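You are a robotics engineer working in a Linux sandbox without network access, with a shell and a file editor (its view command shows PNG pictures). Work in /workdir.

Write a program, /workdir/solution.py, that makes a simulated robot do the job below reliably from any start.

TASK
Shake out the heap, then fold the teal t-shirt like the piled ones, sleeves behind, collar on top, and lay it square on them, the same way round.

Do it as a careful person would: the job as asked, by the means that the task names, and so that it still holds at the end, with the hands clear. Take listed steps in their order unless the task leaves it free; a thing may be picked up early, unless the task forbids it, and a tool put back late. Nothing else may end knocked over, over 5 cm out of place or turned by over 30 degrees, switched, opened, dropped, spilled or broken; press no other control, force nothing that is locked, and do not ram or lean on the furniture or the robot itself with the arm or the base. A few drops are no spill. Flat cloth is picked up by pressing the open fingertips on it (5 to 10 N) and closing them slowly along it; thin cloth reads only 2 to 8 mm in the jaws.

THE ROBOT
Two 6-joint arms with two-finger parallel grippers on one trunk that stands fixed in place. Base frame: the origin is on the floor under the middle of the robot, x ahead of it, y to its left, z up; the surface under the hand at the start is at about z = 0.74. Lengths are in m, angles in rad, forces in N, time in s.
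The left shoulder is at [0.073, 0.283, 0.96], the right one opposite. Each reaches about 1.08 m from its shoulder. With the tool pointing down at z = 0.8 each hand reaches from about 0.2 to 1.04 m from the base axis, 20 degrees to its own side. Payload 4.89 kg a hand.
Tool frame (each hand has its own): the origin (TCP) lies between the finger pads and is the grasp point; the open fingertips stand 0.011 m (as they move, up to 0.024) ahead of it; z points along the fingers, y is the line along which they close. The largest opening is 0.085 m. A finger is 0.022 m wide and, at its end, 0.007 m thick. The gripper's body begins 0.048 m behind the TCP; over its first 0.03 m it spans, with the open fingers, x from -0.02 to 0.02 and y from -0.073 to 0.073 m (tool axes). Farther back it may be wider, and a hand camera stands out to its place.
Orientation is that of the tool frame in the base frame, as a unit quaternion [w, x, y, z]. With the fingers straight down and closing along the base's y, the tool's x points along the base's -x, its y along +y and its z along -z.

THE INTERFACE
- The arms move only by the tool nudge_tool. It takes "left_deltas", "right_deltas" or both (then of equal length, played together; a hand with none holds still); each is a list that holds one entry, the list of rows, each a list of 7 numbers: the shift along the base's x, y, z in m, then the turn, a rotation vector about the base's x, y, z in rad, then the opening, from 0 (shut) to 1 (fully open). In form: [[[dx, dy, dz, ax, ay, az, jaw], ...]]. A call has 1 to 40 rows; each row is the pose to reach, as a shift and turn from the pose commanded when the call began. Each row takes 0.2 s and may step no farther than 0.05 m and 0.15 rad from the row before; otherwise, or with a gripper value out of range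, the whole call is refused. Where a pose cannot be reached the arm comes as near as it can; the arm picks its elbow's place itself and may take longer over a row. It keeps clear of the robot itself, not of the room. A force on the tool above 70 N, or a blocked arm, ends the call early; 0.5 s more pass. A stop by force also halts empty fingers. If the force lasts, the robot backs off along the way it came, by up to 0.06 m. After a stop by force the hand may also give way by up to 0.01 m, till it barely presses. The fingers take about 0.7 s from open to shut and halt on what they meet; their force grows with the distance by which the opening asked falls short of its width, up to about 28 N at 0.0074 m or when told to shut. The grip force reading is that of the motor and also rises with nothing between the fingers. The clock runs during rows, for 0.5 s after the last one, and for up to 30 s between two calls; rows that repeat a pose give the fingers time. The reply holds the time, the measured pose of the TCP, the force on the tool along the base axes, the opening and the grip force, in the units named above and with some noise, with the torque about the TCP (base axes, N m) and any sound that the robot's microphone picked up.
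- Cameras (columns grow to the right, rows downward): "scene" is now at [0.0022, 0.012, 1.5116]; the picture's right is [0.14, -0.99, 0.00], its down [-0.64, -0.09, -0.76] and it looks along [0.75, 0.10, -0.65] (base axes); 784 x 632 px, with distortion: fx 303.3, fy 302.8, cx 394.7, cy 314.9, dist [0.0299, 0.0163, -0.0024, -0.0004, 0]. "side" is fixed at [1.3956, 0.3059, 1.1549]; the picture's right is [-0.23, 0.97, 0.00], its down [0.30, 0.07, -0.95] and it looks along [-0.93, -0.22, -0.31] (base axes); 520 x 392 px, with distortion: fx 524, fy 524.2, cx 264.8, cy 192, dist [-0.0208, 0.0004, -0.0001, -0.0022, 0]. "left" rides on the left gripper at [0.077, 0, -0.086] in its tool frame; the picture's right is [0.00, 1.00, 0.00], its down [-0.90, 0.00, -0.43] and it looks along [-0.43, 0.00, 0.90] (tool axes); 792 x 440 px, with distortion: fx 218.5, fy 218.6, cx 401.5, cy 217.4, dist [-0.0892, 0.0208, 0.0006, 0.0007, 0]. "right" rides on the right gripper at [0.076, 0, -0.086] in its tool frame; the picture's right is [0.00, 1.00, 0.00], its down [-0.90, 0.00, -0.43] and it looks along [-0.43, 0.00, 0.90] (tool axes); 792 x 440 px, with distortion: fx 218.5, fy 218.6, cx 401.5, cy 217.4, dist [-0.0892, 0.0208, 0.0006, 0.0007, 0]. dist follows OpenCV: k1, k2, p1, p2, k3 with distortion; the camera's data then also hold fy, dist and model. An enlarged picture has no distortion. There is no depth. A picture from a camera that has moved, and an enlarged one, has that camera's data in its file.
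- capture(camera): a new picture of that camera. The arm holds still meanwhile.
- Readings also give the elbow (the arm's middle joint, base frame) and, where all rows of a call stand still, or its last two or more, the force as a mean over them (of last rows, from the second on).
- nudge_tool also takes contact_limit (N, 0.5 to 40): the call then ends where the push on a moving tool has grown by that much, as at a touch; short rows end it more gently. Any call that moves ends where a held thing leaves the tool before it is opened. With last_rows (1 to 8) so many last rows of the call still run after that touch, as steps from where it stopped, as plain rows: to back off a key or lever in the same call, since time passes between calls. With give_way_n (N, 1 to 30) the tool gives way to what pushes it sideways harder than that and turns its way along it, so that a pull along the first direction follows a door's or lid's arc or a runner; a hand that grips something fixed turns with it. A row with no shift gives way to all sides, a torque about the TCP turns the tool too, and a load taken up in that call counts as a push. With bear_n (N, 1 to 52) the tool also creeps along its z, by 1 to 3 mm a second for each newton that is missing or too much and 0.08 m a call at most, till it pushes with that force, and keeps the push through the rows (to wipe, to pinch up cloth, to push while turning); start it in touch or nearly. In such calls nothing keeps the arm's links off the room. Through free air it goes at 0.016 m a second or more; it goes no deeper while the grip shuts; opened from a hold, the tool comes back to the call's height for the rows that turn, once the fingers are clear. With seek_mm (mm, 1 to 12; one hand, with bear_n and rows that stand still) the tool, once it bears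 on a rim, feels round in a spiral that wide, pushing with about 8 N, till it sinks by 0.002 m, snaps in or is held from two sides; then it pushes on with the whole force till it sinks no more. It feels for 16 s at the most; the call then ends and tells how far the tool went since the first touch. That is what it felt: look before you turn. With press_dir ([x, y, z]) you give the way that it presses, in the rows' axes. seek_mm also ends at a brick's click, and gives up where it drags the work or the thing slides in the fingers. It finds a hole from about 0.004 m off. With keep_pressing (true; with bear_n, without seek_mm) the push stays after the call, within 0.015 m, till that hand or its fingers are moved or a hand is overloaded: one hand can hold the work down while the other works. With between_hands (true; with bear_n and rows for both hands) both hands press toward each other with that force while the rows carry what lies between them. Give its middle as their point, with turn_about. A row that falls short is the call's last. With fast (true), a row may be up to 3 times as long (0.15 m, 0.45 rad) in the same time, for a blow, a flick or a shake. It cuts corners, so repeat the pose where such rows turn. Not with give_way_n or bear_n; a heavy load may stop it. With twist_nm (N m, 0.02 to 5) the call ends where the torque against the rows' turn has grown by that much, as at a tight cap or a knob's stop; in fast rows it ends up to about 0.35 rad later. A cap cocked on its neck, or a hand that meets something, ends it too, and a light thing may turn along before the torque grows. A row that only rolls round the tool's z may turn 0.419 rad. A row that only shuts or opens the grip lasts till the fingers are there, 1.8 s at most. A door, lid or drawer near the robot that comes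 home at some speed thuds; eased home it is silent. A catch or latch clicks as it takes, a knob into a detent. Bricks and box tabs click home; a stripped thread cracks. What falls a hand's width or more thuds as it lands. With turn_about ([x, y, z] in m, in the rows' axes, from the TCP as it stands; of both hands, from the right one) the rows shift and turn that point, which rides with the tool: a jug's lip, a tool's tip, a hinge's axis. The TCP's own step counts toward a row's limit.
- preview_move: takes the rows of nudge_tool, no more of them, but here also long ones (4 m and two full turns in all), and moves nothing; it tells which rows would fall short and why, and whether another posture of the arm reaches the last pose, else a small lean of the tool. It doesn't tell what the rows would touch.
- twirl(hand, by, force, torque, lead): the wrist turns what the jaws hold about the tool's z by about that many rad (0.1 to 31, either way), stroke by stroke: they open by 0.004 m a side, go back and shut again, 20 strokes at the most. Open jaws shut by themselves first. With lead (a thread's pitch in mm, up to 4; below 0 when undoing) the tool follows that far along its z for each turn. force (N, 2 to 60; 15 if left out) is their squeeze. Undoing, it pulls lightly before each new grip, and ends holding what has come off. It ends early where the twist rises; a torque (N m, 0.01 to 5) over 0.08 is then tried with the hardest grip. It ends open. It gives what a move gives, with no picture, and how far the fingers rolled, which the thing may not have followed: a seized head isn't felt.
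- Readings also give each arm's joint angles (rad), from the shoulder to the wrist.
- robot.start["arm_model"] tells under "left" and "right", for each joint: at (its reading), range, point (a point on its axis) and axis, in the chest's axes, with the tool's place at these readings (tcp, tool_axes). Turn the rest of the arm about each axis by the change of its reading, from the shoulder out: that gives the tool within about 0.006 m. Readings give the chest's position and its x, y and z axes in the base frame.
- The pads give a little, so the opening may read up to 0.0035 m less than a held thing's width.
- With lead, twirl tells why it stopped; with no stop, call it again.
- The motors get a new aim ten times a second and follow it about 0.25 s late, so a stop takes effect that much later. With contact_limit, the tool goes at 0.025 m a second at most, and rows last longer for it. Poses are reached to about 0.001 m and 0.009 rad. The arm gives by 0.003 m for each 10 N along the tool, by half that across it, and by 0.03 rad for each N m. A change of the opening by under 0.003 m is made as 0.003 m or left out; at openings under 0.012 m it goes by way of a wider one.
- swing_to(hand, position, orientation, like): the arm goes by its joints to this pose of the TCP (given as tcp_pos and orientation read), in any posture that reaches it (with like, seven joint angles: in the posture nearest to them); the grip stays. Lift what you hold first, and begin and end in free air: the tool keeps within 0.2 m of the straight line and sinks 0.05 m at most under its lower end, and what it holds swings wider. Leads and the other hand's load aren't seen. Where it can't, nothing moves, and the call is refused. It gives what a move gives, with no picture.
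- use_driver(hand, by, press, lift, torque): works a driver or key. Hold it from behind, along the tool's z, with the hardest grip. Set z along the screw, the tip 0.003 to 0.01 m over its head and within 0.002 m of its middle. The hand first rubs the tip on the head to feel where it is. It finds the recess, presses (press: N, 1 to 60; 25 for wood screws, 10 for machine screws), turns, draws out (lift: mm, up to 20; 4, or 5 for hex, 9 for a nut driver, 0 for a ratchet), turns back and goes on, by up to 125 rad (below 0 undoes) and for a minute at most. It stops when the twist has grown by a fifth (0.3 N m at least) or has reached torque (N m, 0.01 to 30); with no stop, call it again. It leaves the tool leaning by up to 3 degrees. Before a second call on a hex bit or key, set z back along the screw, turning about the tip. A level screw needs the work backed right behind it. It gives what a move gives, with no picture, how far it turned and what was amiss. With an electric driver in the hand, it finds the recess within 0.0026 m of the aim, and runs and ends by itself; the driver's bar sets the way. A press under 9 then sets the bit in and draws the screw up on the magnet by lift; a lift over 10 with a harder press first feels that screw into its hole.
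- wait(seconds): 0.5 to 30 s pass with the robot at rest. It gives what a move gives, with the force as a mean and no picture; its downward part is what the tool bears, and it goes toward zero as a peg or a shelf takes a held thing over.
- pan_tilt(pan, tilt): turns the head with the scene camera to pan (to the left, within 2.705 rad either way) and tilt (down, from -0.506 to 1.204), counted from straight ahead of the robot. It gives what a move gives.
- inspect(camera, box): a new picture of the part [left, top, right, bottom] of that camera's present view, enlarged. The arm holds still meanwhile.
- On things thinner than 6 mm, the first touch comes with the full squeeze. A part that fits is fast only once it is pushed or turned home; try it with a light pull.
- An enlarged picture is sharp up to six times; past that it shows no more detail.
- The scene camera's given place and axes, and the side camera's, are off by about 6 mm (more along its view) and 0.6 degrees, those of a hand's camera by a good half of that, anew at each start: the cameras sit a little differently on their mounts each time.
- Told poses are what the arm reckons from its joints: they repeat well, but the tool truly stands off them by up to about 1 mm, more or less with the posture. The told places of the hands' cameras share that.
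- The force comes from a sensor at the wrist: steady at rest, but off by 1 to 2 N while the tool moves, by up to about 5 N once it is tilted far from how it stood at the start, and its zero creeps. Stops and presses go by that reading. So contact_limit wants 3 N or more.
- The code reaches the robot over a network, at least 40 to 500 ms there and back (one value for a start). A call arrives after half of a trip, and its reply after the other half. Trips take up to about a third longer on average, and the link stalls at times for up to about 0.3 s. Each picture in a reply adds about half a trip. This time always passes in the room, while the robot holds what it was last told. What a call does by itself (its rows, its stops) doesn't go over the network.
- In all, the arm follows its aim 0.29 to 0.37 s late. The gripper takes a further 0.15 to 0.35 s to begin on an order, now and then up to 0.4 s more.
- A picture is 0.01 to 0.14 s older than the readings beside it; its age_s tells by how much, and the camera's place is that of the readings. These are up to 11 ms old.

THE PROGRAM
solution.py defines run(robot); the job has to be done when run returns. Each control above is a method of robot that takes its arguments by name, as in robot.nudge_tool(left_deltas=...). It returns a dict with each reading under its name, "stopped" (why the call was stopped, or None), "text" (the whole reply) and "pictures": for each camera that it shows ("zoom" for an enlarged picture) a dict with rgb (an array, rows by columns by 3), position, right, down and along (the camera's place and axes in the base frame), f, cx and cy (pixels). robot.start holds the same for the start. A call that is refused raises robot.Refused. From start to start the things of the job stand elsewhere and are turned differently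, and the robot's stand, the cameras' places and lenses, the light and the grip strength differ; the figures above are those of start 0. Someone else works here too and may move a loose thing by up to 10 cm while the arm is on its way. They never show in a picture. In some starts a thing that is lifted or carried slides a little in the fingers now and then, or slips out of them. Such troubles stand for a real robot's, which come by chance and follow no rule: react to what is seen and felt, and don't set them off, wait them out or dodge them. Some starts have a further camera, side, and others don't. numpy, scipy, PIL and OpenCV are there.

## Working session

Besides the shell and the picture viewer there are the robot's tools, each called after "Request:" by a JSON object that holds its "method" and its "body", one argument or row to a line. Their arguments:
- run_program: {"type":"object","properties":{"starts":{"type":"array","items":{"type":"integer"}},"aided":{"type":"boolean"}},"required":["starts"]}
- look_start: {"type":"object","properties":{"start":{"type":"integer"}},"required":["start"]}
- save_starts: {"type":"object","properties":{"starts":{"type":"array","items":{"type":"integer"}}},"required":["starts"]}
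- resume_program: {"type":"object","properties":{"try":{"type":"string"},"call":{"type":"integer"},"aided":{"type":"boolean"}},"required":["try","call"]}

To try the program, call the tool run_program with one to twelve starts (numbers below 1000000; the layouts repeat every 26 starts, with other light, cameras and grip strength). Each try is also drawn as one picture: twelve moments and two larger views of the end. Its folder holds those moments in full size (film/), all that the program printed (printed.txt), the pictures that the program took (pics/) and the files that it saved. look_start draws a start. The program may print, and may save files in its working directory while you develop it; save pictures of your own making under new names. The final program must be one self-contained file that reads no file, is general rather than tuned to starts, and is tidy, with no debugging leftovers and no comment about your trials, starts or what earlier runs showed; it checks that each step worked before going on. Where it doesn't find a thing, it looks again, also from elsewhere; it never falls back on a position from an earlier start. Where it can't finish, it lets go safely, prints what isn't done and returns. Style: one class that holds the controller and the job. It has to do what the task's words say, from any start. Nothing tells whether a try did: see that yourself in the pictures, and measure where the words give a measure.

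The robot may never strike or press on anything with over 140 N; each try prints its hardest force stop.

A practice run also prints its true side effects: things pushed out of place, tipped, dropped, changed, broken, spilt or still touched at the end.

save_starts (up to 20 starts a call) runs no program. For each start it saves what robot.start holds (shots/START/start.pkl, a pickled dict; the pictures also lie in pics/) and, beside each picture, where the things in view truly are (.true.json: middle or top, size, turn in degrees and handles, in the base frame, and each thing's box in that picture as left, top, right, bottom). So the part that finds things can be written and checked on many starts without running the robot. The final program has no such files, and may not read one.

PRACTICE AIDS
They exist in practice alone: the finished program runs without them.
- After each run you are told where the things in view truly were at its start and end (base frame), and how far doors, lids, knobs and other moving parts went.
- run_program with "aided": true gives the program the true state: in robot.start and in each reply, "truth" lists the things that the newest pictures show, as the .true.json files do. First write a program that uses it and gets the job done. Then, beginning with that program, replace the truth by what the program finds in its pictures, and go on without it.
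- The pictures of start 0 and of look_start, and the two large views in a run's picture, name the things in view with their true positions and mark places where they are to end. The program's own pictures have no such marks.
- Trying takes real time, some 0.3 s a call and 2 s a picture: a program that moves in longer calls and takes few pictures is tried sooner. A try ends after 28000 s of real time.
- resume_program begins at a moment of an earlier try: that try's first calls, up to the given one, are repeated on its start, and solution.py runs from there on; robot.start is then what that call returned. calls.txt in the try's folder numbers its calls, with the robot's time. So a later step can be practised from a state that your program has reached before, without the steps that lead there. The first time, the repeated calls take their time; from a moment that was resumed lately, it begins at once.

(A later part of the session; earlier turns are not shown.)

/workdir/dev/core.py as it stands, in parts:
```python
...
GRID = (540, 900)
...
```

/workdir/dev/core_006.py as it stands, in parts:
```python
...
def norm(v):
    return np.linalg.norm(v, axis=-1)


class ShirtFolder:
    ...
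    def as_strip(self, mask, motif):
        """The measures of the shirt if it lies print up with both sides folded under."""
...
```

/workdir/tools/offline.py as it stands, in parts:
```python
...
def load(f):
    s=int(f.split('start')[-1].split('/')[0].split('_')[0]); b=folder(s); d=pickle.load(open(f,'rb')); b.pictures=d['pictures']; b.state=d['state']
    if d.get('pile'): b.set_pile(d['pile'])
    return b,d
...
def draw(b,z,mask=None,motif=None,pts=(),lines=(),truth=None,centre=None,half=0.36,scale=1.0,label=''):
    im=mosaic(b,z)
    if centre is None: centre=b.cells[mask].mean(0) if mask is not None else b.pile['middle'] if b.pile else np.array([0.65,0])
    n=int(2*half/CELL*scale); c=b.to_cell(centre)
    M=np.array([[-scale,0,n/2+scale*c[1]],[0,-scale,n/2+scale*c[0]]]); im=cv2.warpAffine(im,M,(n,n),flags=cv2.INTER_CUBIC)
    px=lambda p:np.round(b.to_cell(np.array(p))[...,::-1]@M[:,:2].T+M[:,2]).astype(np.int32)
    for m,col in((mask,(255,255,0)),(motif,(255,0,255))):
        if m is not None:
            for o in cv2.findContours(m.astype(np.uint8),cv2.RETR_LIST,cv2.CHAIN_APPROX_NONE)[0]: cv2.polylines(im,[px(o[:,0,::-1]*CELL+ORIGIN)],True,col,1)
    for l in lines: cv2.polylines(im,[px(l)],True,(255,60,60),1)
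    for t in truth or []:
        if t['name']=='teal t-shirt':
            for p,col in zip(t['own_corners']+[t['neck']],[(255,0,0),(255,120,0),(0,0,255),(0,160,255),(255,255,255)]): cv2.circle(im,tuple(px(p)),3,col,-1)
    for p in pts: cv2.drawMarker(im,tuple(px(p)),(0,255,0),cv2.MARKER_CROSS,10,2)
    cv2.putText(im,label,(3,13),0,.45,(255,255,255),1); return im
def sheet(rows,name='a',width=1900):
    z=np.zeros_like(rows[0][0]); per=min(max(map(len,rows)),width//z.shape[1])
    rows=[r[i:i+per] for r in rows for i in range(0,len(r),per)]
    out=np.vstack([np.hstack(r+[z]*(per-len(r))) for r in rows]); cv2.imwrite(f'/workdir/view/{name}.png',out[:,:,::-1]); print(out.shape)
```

View /workdir/view/a.png

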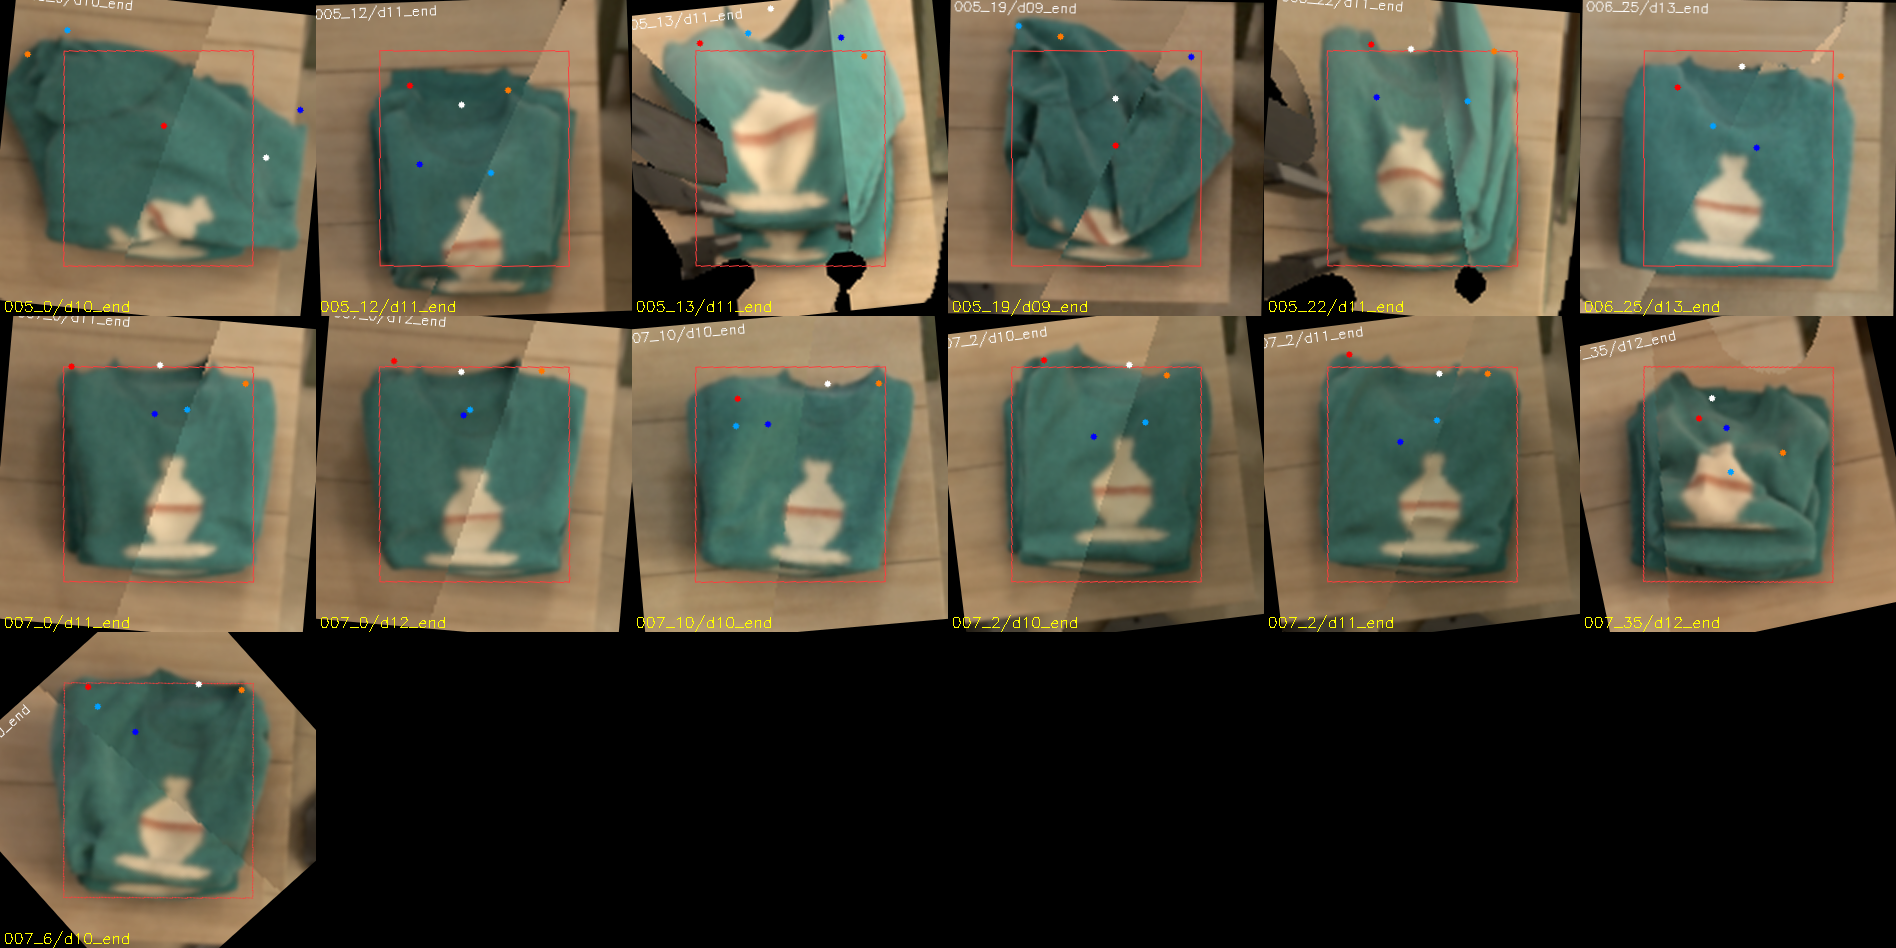

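```bash
cd /workdir/runs; python - <<'E'
import glob,re,os
for run in ['001','002','003','004','005','006','007']:
    fs=glob.glob(f'{run}_start*/log.txt'); out=[]
    for f in fs:
        L=[(float(a),float(b)) for a,b in re.findall(r'real (\d+\.?\d*) t=([\d.]+)',open(f).read())]
        if L: out.append(f"{sum(a for a,b in L)/L[-1][1]:.0f}x/{L[-1][1]:.0f}")
    print(run,len(glob.glob(f'{run}_start*')),out)
E
grep '^  \[' 007_start2/log.txt | sed -e 's/ l \[.*//' | awk '{printf "%s | ", $0} NR%3==0 {print ""}' | sed -e 's/cpu //g' | cut -c1-220 | head -60
```

```text
001 0 []
002 0 []
003 2 []
004 6 []
005 12 ['12x/115', '13x/124', '12x/120', '11x/150', '15x/65', '14x/101', '16x/74', '12x/129', '15x/97', '8x/127', '12x/124', '14x/76']
006 12 ['12x/173', '12x/194', '13x/173', '13x/167', '12x/171', '11x/174', '5x/168', '7x/165', '12x/171', '13x/170', '12x/182', '12x/168']
007 12 ['11x/185', '10x/139', '11x/182', '11x/174', '13x/140', '12x/168', '11x/173', '10x/228', '10x/157', '10x/182', '12x/166', '10x/202']
  [2] nudge n=2  0.1 real 3 t=2.7 |   [6] nudge n=3  0.3 real 3 t=5.6 |   [10] nudge n=6  0.3 real 4 t=10.0 | 
  [11] nudge n=11 {'contact_limit': 3.0} 0.0 real 4 t=12.3 |   [12] nudge n=2  0.0 real 4 t=13.6 |   [13] nudge n=4  0.1 real 3 t=15.6 | 
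  [17] nudge n=12  0.3 real 71 t=21.0 |   [18] nudge n=19  0.1 real 161 t=25.8 |   [19] nudge n=4  0.0 real 60 t=27.6 | 
  [22] nudge n=6  0.1 real 55 t=30.6 |   [23] nudge n=5  0.0 real 15 t=32.5 |   [24] nudge n=8 {'bear_n': 7.0} 0.0 real 42 t=35.0 | 
  [25] nudge n=25  0.2 real 117 t=41.1 |   [26] nudge n=4  0.0 real 29 t=42.9 |   [29] nudge n=5  0.1 real 33 t=45.7 | 
  [30] nudge n=8 {'bear_n': 7.0} 0.0 real 77 t=50.0 |   [31] nudge n=25  0.2 real 113 t=56.3 |   [32] nudge n=6  0.0 real 30 t=58.4 | 
  [33] nudge n=5  0.0 real 5 t=60.3 |   [37] nudge n=8  1.2 real 12 t=65.1 |   [38] nudge n=8 {'bear_n': 7.0} 0.0 real 43 t=67.6 | 
  [39] nudge n=26  0.0 real 101 t=74.0 |   [40] nudge n=6  0.0 real 21 t=76.3 |   [41] nudge n=3  0.0 real 2 t=78.0 | 
  [45] nudge n=8  1.0 real 19 t=83.5 |   [46] nudge n=10 {'bear_n': 7.0} 0.0 real 47 t=87.2 |   [47] nudge n=33  0.0 real 113 t=94.7 | 
  [48] nudge n=6  0.0 real 25 t=96.8 |   [49] nudge n=7  0.0 real 3 t=99.2 |   [54] nudge n=8  0.1 real 10 t=103.5 | 
  [55] nudge n=10 {'bear_n': 7.0} 0.0 real 59 t=107.1 |   [56] nudge n=34  0.0 real 105 t=114.8 |   [57] nudge n=6  0.0 real 26 t=116.9 | 
  [58] nudge n=6  0.0 real 3 t=119.4 |   [63] nudge n=4  0.0 real 3 t=124.0 |   [67] nudge n=7  0.3 real 9 t=127.6 | 
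  [68] nudge n=10 {'bear_n': 7.0} 0.0 real 56 t=131.2 |   [69] nudge n=32  0.0 real 121 t=138.5 |   [70] nudge n=6  0.0 real 41 t=141.6 | 
  [71] nudge n=7  0.0 real 3 t=144.8 |   [76] nudge n=7  0.0 real 8 t=148.8 |   [77] nudge n=10 {'bear_n': 7.0} 0.0 real 81 t=152.4 | 
  [78] nudge n=27  0.0 real 114 t=158.7 |   [79] nudge n=6  0.0 real 36 t=160.8 |   [80] nudge n=5  0.0 real 3 t=162.8 | 
  [85] nudge n=5  0.0 real 2 t=166.8 |   [86] nudge n=5  0.0 real 2 t=169.3 |   [87] swing n=0  0.0 real 2 t=171.4 | 
  [88] swing n=0  0.0 real 2 t=173.0 | 
```

```bash
cd /workdir/tools; cat > big.py <<'E'
from offline import *
# big.py files... : large top views
ims=[]
for f in sys.argv[1:]:
    if not os.path.exists(f): f=glob.glob('/workdir/runs/%s_start%s/d%02d_*.pkl'%(*f.split('/')[:2],int(f.split('/')[2])))[0]
    b,d=load(f); un=lambda m:None if m is None else np.unpackbits(m)[:GRID[0]*GRID[1]].reshape(GRID)>0
    m=un(d['mask']); ims.append(draw(b,d['z'],None,None,d['pts'],d['lines'],d['truth'],centre=b.cells[m].mean(0) if m is not None else None,label=f.split('runs/')[1][:-4].replace('start',''),half=0.33,scale=float(os.environ.get('S',1.8))))
sheet([ims])
E
python big.py 007/0/7 007/0/8 007/35/9 007/35/10 007/2/6 007/2/7 007/9/6 007/9/7; grep -h SIDEFOLD ../runs/007_start{0,35,2,9}/log.txt | cut -c1-330
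```

```text
(950, 1900, 3)
SIDEFOLD -side {'left': array([ 0.089, -0.433]), 'right': array([ 0.089, -0.025])} {'left': array([0.744, 0.386, 0.76 , 1.429, 0.   , 0.   , 0.6  ]), 'right': array([ 0.686, -0.018,  0.76 ,  1.429,  0.   ,  0.   ,  0.6  ])}
SIDEFOLD -sideA {'left': array([-0.095, -0.448]), 'right': array([-0.076, -0.039])} {'left': array([ 0.748,  0.47 ,  0.763,  1.712, -0.   ,  0.   ,  0.6  ]), 'right': array([ 0.787,  0.062,  0.763,  1.712, -0.   ,  0.   ,  0.6  ])}
SIDEFOLD -sideA {'left': array([ 0.089, -0.042]), 'right': array([ 0.089, -0.438])} {'left': array([0.968, 0.432, 0.761, 1.14 , 0.021, 0.045, 0.6  ]), 'right': array([0.803, 0.072, 0.76 , 1.14 , 0.   , 0.   , 0.6  ])}
SIDEFOLD -side {'left': array([ 0.089, -0.437]), 'right': array([ 0.089, -0.027])} {'left': array([ 0.576,  0.354,  0.76 ,  1.816,  0.   , -0.   ,  0.6  ]), 'right': array([ 0.676, -0.044,  0.76 ,  1.816, -0.   ,  0.   ,  0.6  ])}
SIDEFOLD -sideA {'left': array([-0.094, -0.444]), 'right': array([-0.101, -0.033])} {'left': array([ 0.647,  0.292,  0.763, -1.045,  0.   , -0.   ,  0.6  ]), 'right': array([ 0.859, -0.06 ,  0.763,  2.096,  0.   , -0.   ,  0.6  ])}
SIDEFOLD -side {'left': array([-0.089, -0.031]), 'right': array([-0.089, -0.413])} {'left': array([0.79 , 0.266, 0.76 , 1.322, 0.   , 0.   , 0.6  ]), 'right': array([ 0.696, -0.104,  0.76 ,  1.322,  0.   ,  0.   ,  0.6  ])}
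```

View /workdir/view/a.png

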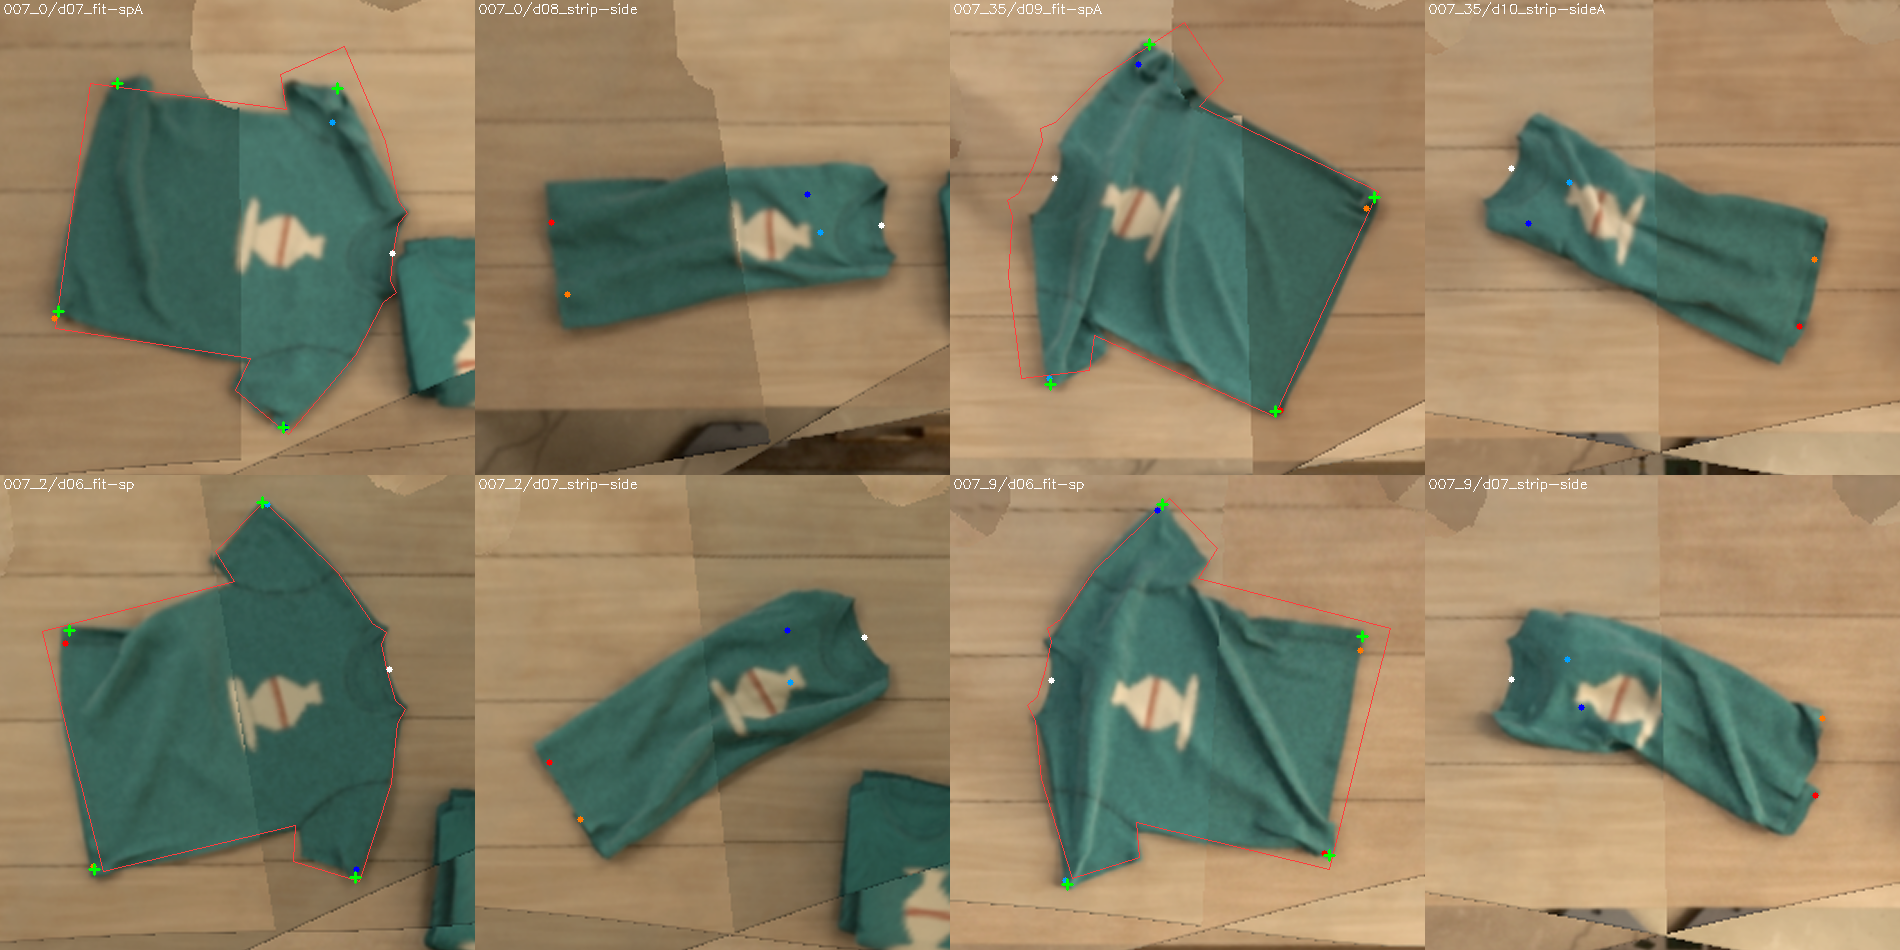

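```bash
cd /workdir; grep -n -A42 'def fold_sides' dev/core_006.py | cut -c1-200; grep -n -A12 'def release' dev/core_006.py | cut -c1-200; cat runs/006_start25/solution.py | cut -c1-250 | head -50; grep -A5 -E 'SIDEFOLD|SPREAD|DIAG' runs/007_start2/log.txt | grep '^  \[' | cut -c1-190; cd tools; python big.py $(ls ../runs/006_start25/d*fit*.pkl | tail -1) $(ls ../runs/006*/d*strip*.pkl) ../runs/007_start{0,2,10}/d0[89]*strip*.pkl
```

```text
798:    def fold_sides(self, poses, held):
799-        """Lifts the shirt by one side's fold line and lays it down over its other side."""
800-        self.pinch(poses)
801-        self.take_both()
802-        half, width = self.span / 2, 0.21
803-        way = np.sign(self.as_held(held, MIDDLE)[0])
804-        collar_hand = max(HANDS, key=lambda h: held[h][1])
805-        place, turn = self.site([(way * a, b) for a in (-0.02, width + 0.02) for b in np.linspace(-half - 0.04, half + 0.04, 7)],
806-                                {h: [(0, SIDE[h] * half, 0.9), (way * (width + 0.04), SIDE[h] * half, 0.98),
807-                                     (way * width / 2 + (-0.085 if h == collar_hand else 0.085), 0, 0.87)] for h in HANDS},
808-                                favoured=-SIDE[collar_hand] * 0.5)
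809-        ahead, line = way * heading(turn), turn + np.pi / 2
810-        drop = self.P["grip"] + SLEEVE[0]
811-        shift, slant = self.P["reverse"], -way * SIDE[collar_hand] * self.P["slant"] / self.span
812-        legs = self.lift_both(place + shift * ahead, drop + 0.04, line + slant)
813-        self.span += self.P["taut"]
814-        top = self.pair(place + shift * ahead, drop + 0.04, line + slant)
815-        lean = ahead * self.P["lean2"]
816-        end = self.pair(place, 0.032, line, lean)
817-        back = [(self.pair(place + a * ahead, z, line, lean * (z < 0.08)), 0.18) for a, z in self.P["back"]]
818-        self.move(*legs, (top, 0.3), *self.shake(top, 1, 0.04), ({}, 0.5, 4),
819-                  (self.pair(place + (width + shift) * ahead, width, line + slant), 0.18), ({}, 0.1), *back, (end, 0.12))
820-        self.check_grip(HANDS)
821-        self.spot = place + width / 2 * ahead
822-        return self.release(end, 0.35)
823-
824-    def lay_on(self, pile, poses, held):
825-        """Lifts the shirt by its middle, so that it hangs in half, and lays it on the pile."""
826-        collar = heading(pile["turn"])
827-        line = np.pi / 2 + wrap(self.line_on(pile, held) - np.pi / 2)
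828-        fold = pile["middle"] - collar * (pile["length"] / 2 - 0.005)
829-        level = pile["top"] - self.table_z
830-        hang = self.P["top"]
831-        lean = collar * self.P["lean3"]
832-        self.pinch(poses, jaw_rows=6)
833-        legs = self.lift_both(fold + collar * (hang + 0.03), level + hang + 0.06, line, 0.35, hang + 0.1)
834-        self.span += self.P["taut3"]
835-        self.move(*legs, (self.pair(fold + collar * (hang + 0.03), level + hang + 0.06, line), 0.2, 2))
836-        self.note("hang", cameras=("scene", "side"))
837-        end = self.pair(fold, level + 0.034, line, lean)
838-        self.move((self.pair(fold + collar * (hang + 0.01), level + hang, line), 0.15),
839-                  (self.pair(fold + collar * 0.04, level + 0.06, line, lean), 0.18), (end, 0.12))
840-        self.check_grip(HANDS)
623:    def release(self, poses, jaw=0.5):
624-        """Legs that open the hands and draw them back along the fingers and up."""
625-        opened = {h: self.raised(p, 0.004 + 0.04 * jaw * np.sin(norm(p[4:6])), jaw) for h, p in poses.items()}
626-        back = {h: p - np.r_[0.05 * self.rotation(p).apply(UP), 0, 0, 0, 0] for h, p in opened.items()}
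627-        return [(opened, 0.1, 2), ({h: self.raised(p, 0.002) for h, p in opened.items()}, 0.1, 2), (back, 0.25),
628-                ({h: self.raised(p, 0.07) for h, p in back.items()}, 0.5)]
629-
630-    # ------------------------------------------------------------------ carrying
631-
632-    def site(self, cloth, reaches, favoured=0.0):
633-        """The place and direction that leave most room for the cloth and most reach for the hands.
634-
635-        Points are given ahead and to the left of that place; those of a hand come with the reach allowed.
import sys
sys.path.insert(0, '/workdir/dev')
from dbg import *
A = dict(a=dict(), b=dict(rise=0.05), c=dict(rise=0.1), d=dict(fling=True), e=dict(fling=True, rise=0.06), f=dict(skew=0.28),
         g=dict(rise=0.06, skew=0.2), h=dict(hold='seam'), i=dict(hold='hem'), j=dict(hold='hem', fling=True), k=dict(hold='shoulders'),
         l=dict(perp=False, rise=0.06), m=dict(shakes=0, rise=0.05, speed=0.25))
ARC = [(0.13, 0.165), (0.06, 0.11), (0.02, 0.06)]
LOW = [(0.1, 0.07), (0.05, 0.045)]
V = {7: ('abi', dict()), 8: ('bcj', dict(back=ARC)), 12: ('cik', dict(back=LOW)), 14: ('dje', dict(lean2=0.6)), 15: ('efa', dict(grip=0.125, reverse=0.05)),
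     18: ('fgb', dict(reverse=0.025, slant=0.02)), 19: ('gih', dict(grip=0.112, taut=0.012)), 20: ('hkc', dict(reverse=0.055)),
     21: ('kmg', dict(jaw=0.7)), 22: ('lhd', dict(taut3=0.015)), 24: ('mal', dict(inset=0.03, lean3=0.3)), 25: ('bjm', dict(back=ARC, taut3=0.012, jaw=0.7))}
class Exp(Dbg):
    def step(self, before):
        self.look(self.spot, before=before)
        mask, motif = self.find_shirt()
        self.P = dict(self.base)
        if self.phase == 'packet':
            box = self.box_of(mask, motif)
            self.note('packet', mask, [], motif, lines=[self.outline_of(self.target)], text=dict(box, target=self.target['middle'], tturn=self.target['turn']), cameras=('side',), z=0.755)
            ax = axes_at(box['turn'])
            grips = [(box['middle'] + np.array([-box['length'] / 2 + 0.018, s * (box['width'] / 2 - 0.022)]) @ ax, box['turn'], (-s * 0.09, -0.23)) for s in (1, -1)]
            plan = self.cheapest(self.plan_hold(grips, 0, lambda held: self.line_on(self.pile, held), 0.012))
            if plan:
                self.look(self.pile['middle'], before=self.lay_on(self.pile, *plan), apart=0.13, height=0.3)
                self.note('end', cameras=('side',), z=self.pile['top'] + 0.015, lines=[self.outline_of(self.pile)])
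            return None
        if mask.sum() * CELL ** 2 < 0.045:
            self.grab_heap('left', mask)
            return self.unfold('left', 0.4)
        strip = self.as_strip(mask, motif)
        if strip:
            self.note('strip', mask, [], motif, text=strip, cameras=('side',))
            self.target = dict(self.pile, middle=np.array([0.68, 0.2]), turn=0.0, top=0.74)
            plan = self.plan_half_fold(strip, self.target)
            if not plan: return None
            self.phase = 'packet'
            return self.lay_on(self.target, *plan)
        fit = self.fit(mask, motif)
        known = fit['explained'] > 0.48 and fit['outside'] < 0.12
        corners = self.free_corners(mask, fit) if known else {}
        self.note('fit' + self.last, mask, [c[0] for c in corners.values()], motif, lines=[fit['origin'] + OUTLINE @ fit['axes']], text=fit)
        self.last = ''
        late = self.state['clock'] > 100
        plan = (not self.todo or late) and known and fit['front'] and fit['open'] > 0.75 and self.plan_side_fold(mask, fit)
        if plan:
            self.log('SIDEFOLD', plan[1]); self.last = '-side'
            return self.fold_sides(*plan)
        name = self.todo[0] if self.todo else 'b'
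        self.P.update(A[name])
        plan = self.plan_spread(fit, corners)
  [31] nudge n=25  cpu 0.2 real 113 t=56.3 l [0.834, 0.382, 0.772] w0.0015 F[0, 0, 1] | r [0.835, -0.112, 0.775] w0.0032 F[0, 0, 2]
  [32] nudge n=6  cpu 0.0 real 30 t=58.4 l [0.835, 0.382, 0.898] w0.0336 F[0, 0, 0] | r [0.835, -0.112, 0.899] w0.034 F[0, 0, 0]
  [33] nudge n=5  cpu 0.0 real 5 t=60.3 l [0.666, 0.283, 1.14] w0.0851 F[0, 0, 0] | r [0.724, -0.012, 1.14] w0.0847 F[0, 0, 1]
  [37] nudge n=8  cpu 1.2 real 12 t=65.1 l [0.82, 0.364, 0.767] w0.03 F[0, 1, 3] | r [0.539, 0.215, 0.767] w0.03 F[0, 0, 3]
  [38] nudge n=8 {'bear_n': 7.0} cpu 0.0 real 43 t=67.6 l [0.819, 0.364, 0.767] w0.0036 F[-1, -1, 7] | r [0.539, 0.215, 0.767] w0.0047 F[0, 0, 7]
  [39] nudge n=26  cpu 0.0 real 101 t=74.0 l [0.505, 0.326, 0.773] w0.0029 F[1, 0, 1] | r [0.505, 0.004, 0.773] w0.0044 F[0, 0, 0]
  [40] nudge n=6  cpu 0.0 real 21 t=76.3 l [0.505, 0.326, 0.898] w0.0336 F[0, 0, 0] | r [0.504, 0.004, 0.898] w0.0344 F[0, 0, 0]
  [41] nudge n=3  cpu 0.0 real 2 t=78.0 l [0.671, 0.312, 1.14] w0.0851 F[0, 0, 0] | r [0.722, 0.008, 1.14] w0.0851 F[0, -1, 1]
  [45] nudge n=8  cpu 1.0 real 19 t=83.5 l [0.576, 0.354, 0.764] w0.0511 F[0, 0, 2] | r [0.676, -0.044, 0.763] w0.0511 F[0, 0, 3]
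  [46] nudge n=10 {'bear_n': 7.0} cpu 0.0 real 47 t=87.2 l [0.577, 0.354, 0.766] w0.0047 F[0, 0, 8] | r [0.677, -0.043, 0.767] w0.004 F[-1, 0, 8]
  [47] nudge n=33  cpu 0.0 real 113 t=94.7 l [0.507, 0.208, 0.77] w0.0044 F[1, 0, 3] | r [0.713, -0.149, 0.77] w0.004 F[2, 1, 4]
  [48] nudge n=6  cpu 0.0 real 25 t=96.8 l [0.506, 0.208, 0.895] w0.0344 F[0, 0, 0] | r [0.712, -0.15, 0.894] w0.034 F[0, 0, 0]
  [49] nudge n=7  cpu 0.0 real 3 t=99.2 l [0.671, 0.224, 1.14] w0.0851 F[0, 0, 0] | r [0.703, -0.075, 1.141] w0.0851 F[0, 0, 0]
  [54] nudge n=8  cpu 0.1 real 10 t=103.5 l [0.648, 0.293, 0.767] w0.0511 F[0, 0, 1] | r [0.859, -0.06, 0.766] w0.0511 F[0, 0, 3]
  [55] nudge n=10 {'bear_n': 7.0} cpu 0.0 real 59 t=107.1 l [0.648, 0.292, 0.768] w0.0047 F[0, 0, 7] | r [0.859, -0.059, 0.768] w0.0032 F[-2, 0, 8]
  [56] nudge n=34  cpu 0.0 real 105 t=114.8 l [0.686, 0.3, 0.769] w0.0044 F[0, 0, 1] | r [0.894, -0.059, 0.769] w0.0029 F[-1, 0, 2]
  [57] nudge n=6  cpu 0.0 real 26 t=116.9 l [0.686, 0.299, 0.896] w0.0344 F[0, 0, 0] | r [0.894, -0.059, 0.896] w0.034 F[0, 0, 0]
  [58] nudge n=6  cpu 0.0 real 3 t=119.4 l [0.691, 0.221, 1.14] w0.0851 F[0, 0, 0] | r [0.721, -0.078, 1.14] w0.0851 F[0, 0, 0]
(950, 1900, 3)
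```

View /workdir/view/a.png

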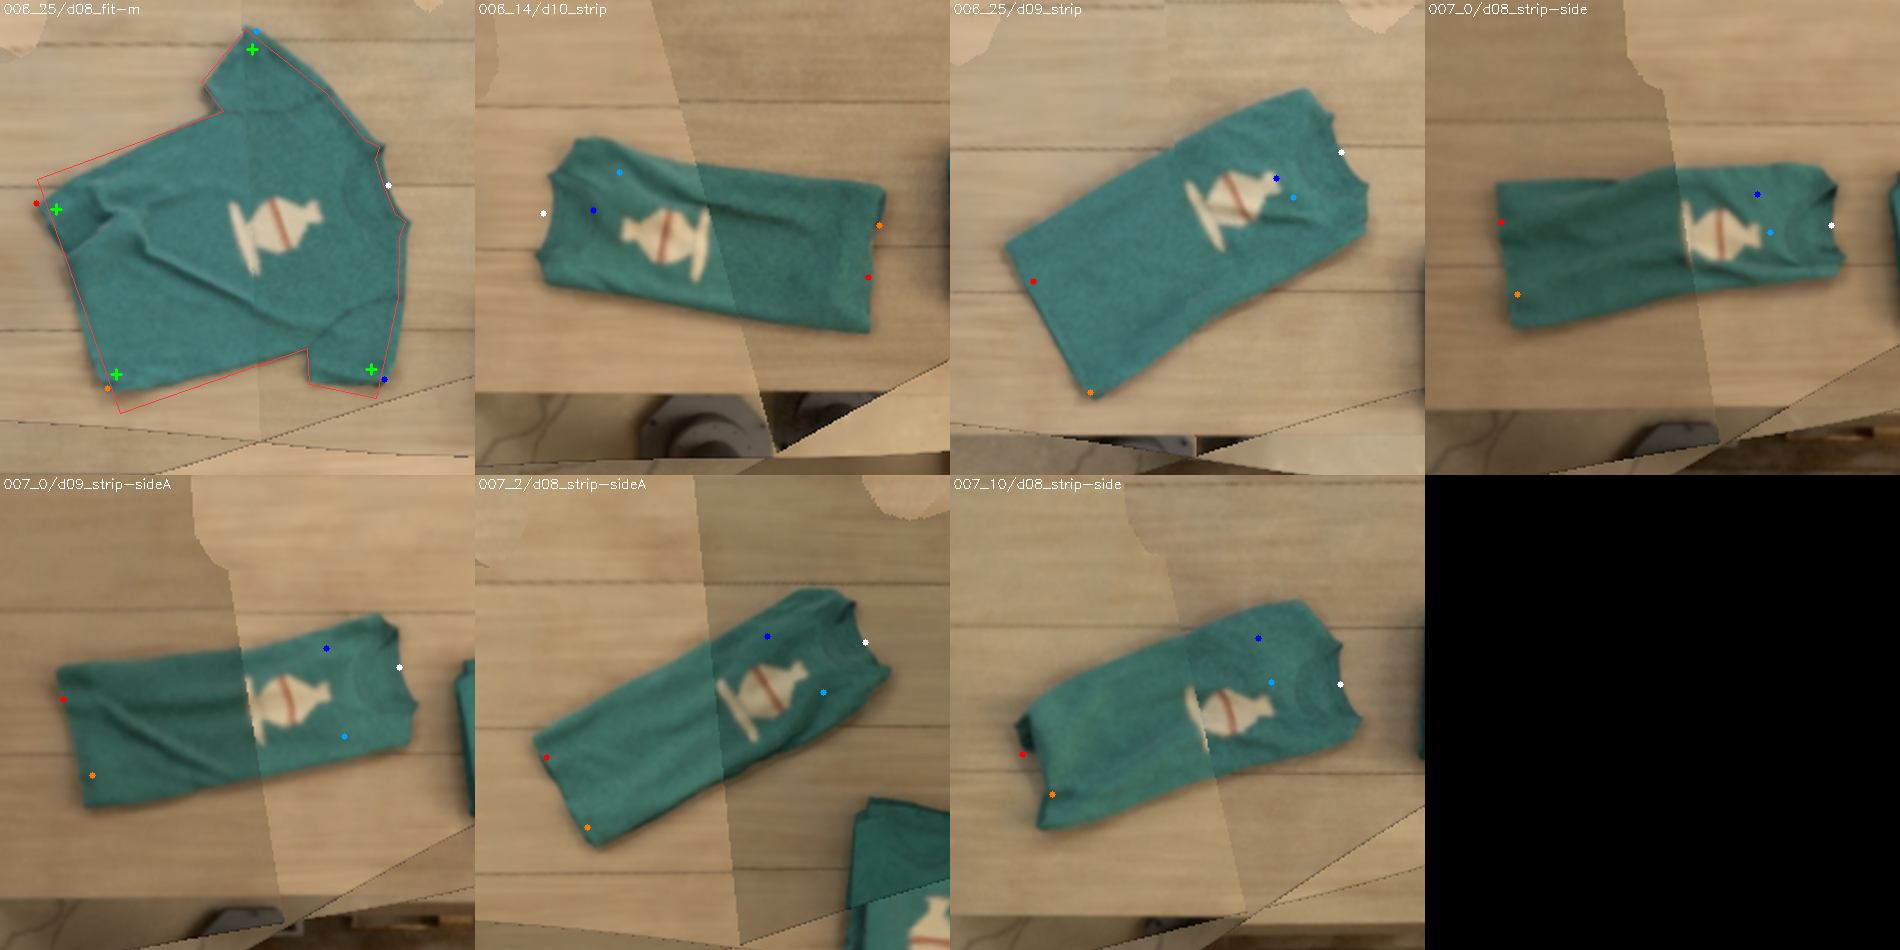

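```bash
cd /workdir/tools; cat > t_strip.py <<'E'
from offline import *
import re
# t_strip.py globs... : the strip's edges from where the hands let go, and true corners in the strip's axes
for f in [f for g in sys.argv[1:] for f in sorted(glob.glob(g))]:
    b,d=load(f); un=lambda m:np.unpackbits(m)[:GRID[0]*GRID[1]].reshape(GRID)>0
    s=b.as_strip(un(d['mask']),un(d['motif']))
    if not s: continue
    rows=[(float(m[0]),np.array(eval(m[1])),float(m[2]),np.array(eval(m[3]))) for m in re.findall(r"t=([\d.]+) l (\[.*?\]) w([\d.]+) F.*?r (\[.*?\])",open(os.path.dirname(f)+'/log.txt').read())]
    r=[r for r in rows if r[0]<d['state']['clock'] and r[2]<0.012][-1]
    loc=lambda p:(np.array(p)[...,:2]-s['mark'])@s['axes'].T
    H=loc([r[1],r[3]]); H=H[np.argsort(-H[:,0])]; n=int(np.sign(H[:,1].mean())); e=lambda k:np.polyval(s['edges'][k],H[:,0])
    T=[t for t in d['truth'] if t['name']=='teal t-shirt'][0]; mm=lambda a:np.round(np.array(a)*1000).astype(int).tolist()
    own=loc(T['own_corners'])*[1,n]
    print(f.split('runs/')[1][:-4].replace('start',''),'near',mm(n*e(n)),'far',mm(-n*e(-n)),'behind',mm(n*(e(n)-H[:,1])),'far from hands',mm(n*(H[:,1]-e(-n))),'span',mm(norm(H[0]-H[1])),'ends',mm([s['collar'],s['hem']]),'hem',mm(sorted(own[:2,1])),'slv',mm(own[2:]),'neck',mm(loc(T['neck'])*[1,n]),'top',mm(T['top_z']-.74))
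E
python t_strip.py '../runs/00[567]*/d*strip*.pkl'; grep -n "P = dict" -A4 ../dev/core_006.py | cut -c1-400
```

```text
005_12/d08_strip near [82, 92] far [78, 79] behind [-1, 12] far from hands [162, 159] span 388 ends [169, -296] hem [-17, 23] slv [[77, -46], [42, 77]] neck [157, 10] top 36
005_13/d08_strip near [95, 105] far [62, 62] behind [-16, -14] far from hands [173, 181] span 388 ends [146, -327] hem [-2, 42] slv [[63, -35], [23, 90]] neck [136, 3] top 36
005_22/d08_strip near [91, 101] far [66, 74] behind [-22, -9] far from hands [179, 183] span 391 ends [157, -311] hem [-18, 47] slv [[73, -48], [41, 105]] neck [152, 11] top 33
006_14/d10_strip near [107, 110] far [88, 89] behind [-12, -5] far from hands [207, 204] span 394 ends [172, -292] hem [-8, 65] slv [[108, 20], [81, 78]] neck [175, 5] top 28
006_25/d09_strip near [127, 130] far [102, 116] behind [20, 26] far from hands [209, 220] span 416 ends [168, -309] hem [-47, 127] slv [[70, 2], [77, 36]] neck [166, 16] top 23
007_0/d08_strip-side near [69, 91] far [83, 102] behind [-4, 4] far from hands [156, 188] span 411 ends [166, -303] hem [-59, 45] slv [[59, -46], [70, 8]] neck [155, 10] top 31
007_0/d09_strip-sideA near [79, 88] far [92, 102] behind [7, 10] far from hands [164, 181] span 412 ends [174, -297] hem [-53, 58] slv [[70, 60], [73, -64]] neck [165, 15] top 27
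007_10/d07_strip-side near [88, 84] far [98, 90] behind [2, 14] far from hands [184, 161] span 415 ends [179, -283] hem [-27, 37] slv [[71, -57], [62, 21]] neck [164, 21] top 34
007_10/d08_strip-side near [86, 72] far [128, 112] behind [31, 17] far from hands [182, 167] span 405 ends [180, -285] hem [-42, 24] slv [[79, -83], [75, -19]] neck [165, 15] top 40
007_2/d07_strip-side near [74, 81] far [108, 101] behind [-1, 6] far from hands [183, 176] span 412 ends [172, -299] hem [-66, 23] slv [[78, -59], [47, 6]] neck [166, 2] top 32
007_2/d08_strip-sideA near [101, 97] far [83, 78] behind [5, 18] far from hands [178, 157] span 415 ends [164, -307] hem [-51, 63] slv [[41, 69], [74, -37]] neck [158, -3] top 27
007_35/d10_strip-sideA near [74, 110] far [66, 87] behind [-12, 1] far from hands [153, 196] span 399 ends [153, -310] hem [-31, 63] slv [[91, -47], [61, 28]] neck [142, 14] top 41
007_6/d08_strip-side near [93, 83] far [98, 100] behind [12, 8] far from hands [179, 175] span 411 ends [178, -298] hem [-34, 48] slv [[68, -61], [90, 25]] neck [164, 32] top 37
007_9/d07_strip-side near [79, 72] far [104, 91] behind [-13, -3] far from hands [196, 165] span 385 ends [172, -294] hem [-86, 16] slv [[48, 28], [92, -26]] neck [154, 29] top 38
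65:    P = dict(jaw=0.55, force=7.0, wiggle=0.001, lean2=0.0, lean3=0.0, reverse=0.04, slant=0.01, grip=0.118, taut=0.003, taut3=0.003, top=0.243,
66-             inset=0.02, back=[(0.05, 0.06)], rise=0.0, skew=0.0, fling=False, speed=0.4, shakes=2, hold="side", perp=True)
67-
68-    def __init__(self, robot):
69-        self.robot = robot
```

```bash
cd /workdir/tools; ls ../runs/006*/d*fit-*.pkl | sed -e 's/.*fit-//' | sort | uniq -c | tr '\n' ' '; S=1.0 python big.py $(for v in h i j k a d m f l e b c g; do ls ../runs/006*/d*fit-$v.pkl 2>/dev/null; done)
```

```text
      1 a.pkl       2 b.pkl       1 bA.pkl       2 c.pkl       1 dA.pkl       1 eA.pkl       1 g.pkl       1 h.pkl       1 iA.pkl       1 iHA.pkl       1 jA.pkl       1 jH.pkl       1 kA.pkl       2 m.pkl (528, 1848, 3)
```

View /workdir/view/a.png

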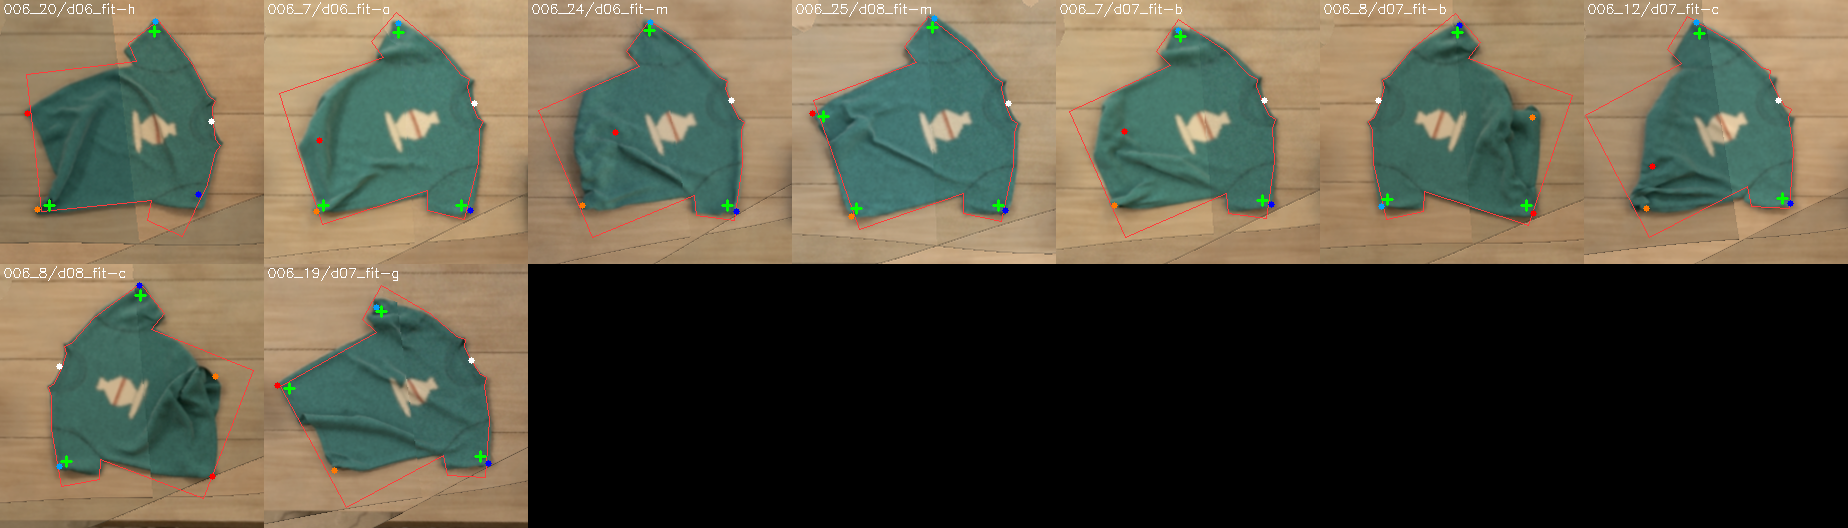

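```bash
cd /workdir/tools; S=1.0 python big.py $(for v in kA iA iHA jA jH dA eA bA; do ls ../runs/006*/d*fit-$v.pkl 2>/dev/null; done) $(ls ../runs/005*/d*fit*.pkl | head -27); grep -n -B2 -A32 'def plan_spread' ../dev/core_006.py | cut -c1-190
```

```text
(1320, 1848, 3)
872-        return self.cheapest(options)
873-
874:    def plan_spread(self, fit, corners):
875-        """Pinches on two neighbouring corners from which the shirt is laid out print up."""
876-        options = []
877-        mirror = np.array([1 if fit["front"] else -1, 1])
878-        for names in [(("sleeve", s), ("hem", s)) for s in (1, -1)] + [(("hem", 1), ("hem", -1))]:
879-            if all(name in corners for name in names):
880-                places = [corners[name][0] for name in names]
881-                points = [({"sleeve": SLEEVE - [0.022, 0.01], "hem": HEM + [-0.018, 0.018]}[kind]) * [side, 1] * mirror for kind, side in names]
882-                hold = self.P["hold"]
883-                if hold == "seam" and names[0][0] == "sleeve":
884-                    points[0] = np.array([0.21 * names[0][1], -0.09]) * mirror
885-                    places[0] = fit["origin"] + points[0] * mirror @ fit["axes"]
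886-                if hold == "shoulders":
887-                    points = [np.array([0.17 * s, -0.06]) * mirror for s in (1, -1)]
888-                    places = [fit["origin"] + p * mirror @ fit["axes"] for p in points]
889-                closing = angle_of(places[0] - places[1]) + np.pi / 2
890-                grips = [(xy, closing if self.P["perp"] else angle_of(corners[name][1]) + np.pi / 2, point) for xy, name, point in zip(places, names, points)]
891-                extra = 5 * ((names[0][0] == "hem") != (hold == "hem"))
892-                options += [(cost + extra + 0.5 * (self.as_held(held, MIDDLE)[0] < 0), poses, held) for cost, poses, held in self.plan_hold(grips, 0.45)]
893-        return self.cheapest(options)
894-
895-    def plan_corner(self, mask, fit, corners):
896-        """A hand and a pinch on a corner to begin unfolding from; by choice one that turns the print up."""
897-        options = []
898-        for (kind, side), (xy, inward) in corners.items():
899-            for hand in HANDS:
900-                cost, pose = self.pinch_pose(hand, xy, angle_of(inward) + np.pi / 2, 1.5)
901-                suits = (hand == "left") == ((side > 0) == fit["front"])
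902-                options.append((cost + 2 * (not suits), hand, pose))
903-        rim = self.rim(mask)[::8]
904-        for corner in rim[np.argsort([mask[norm(self.cells - p) < 0.05].mean() for p in rim])[:6]]:
905-            xy, inward = self.corner_grip(mask, corner)
906-            for hand in HANDS:
```

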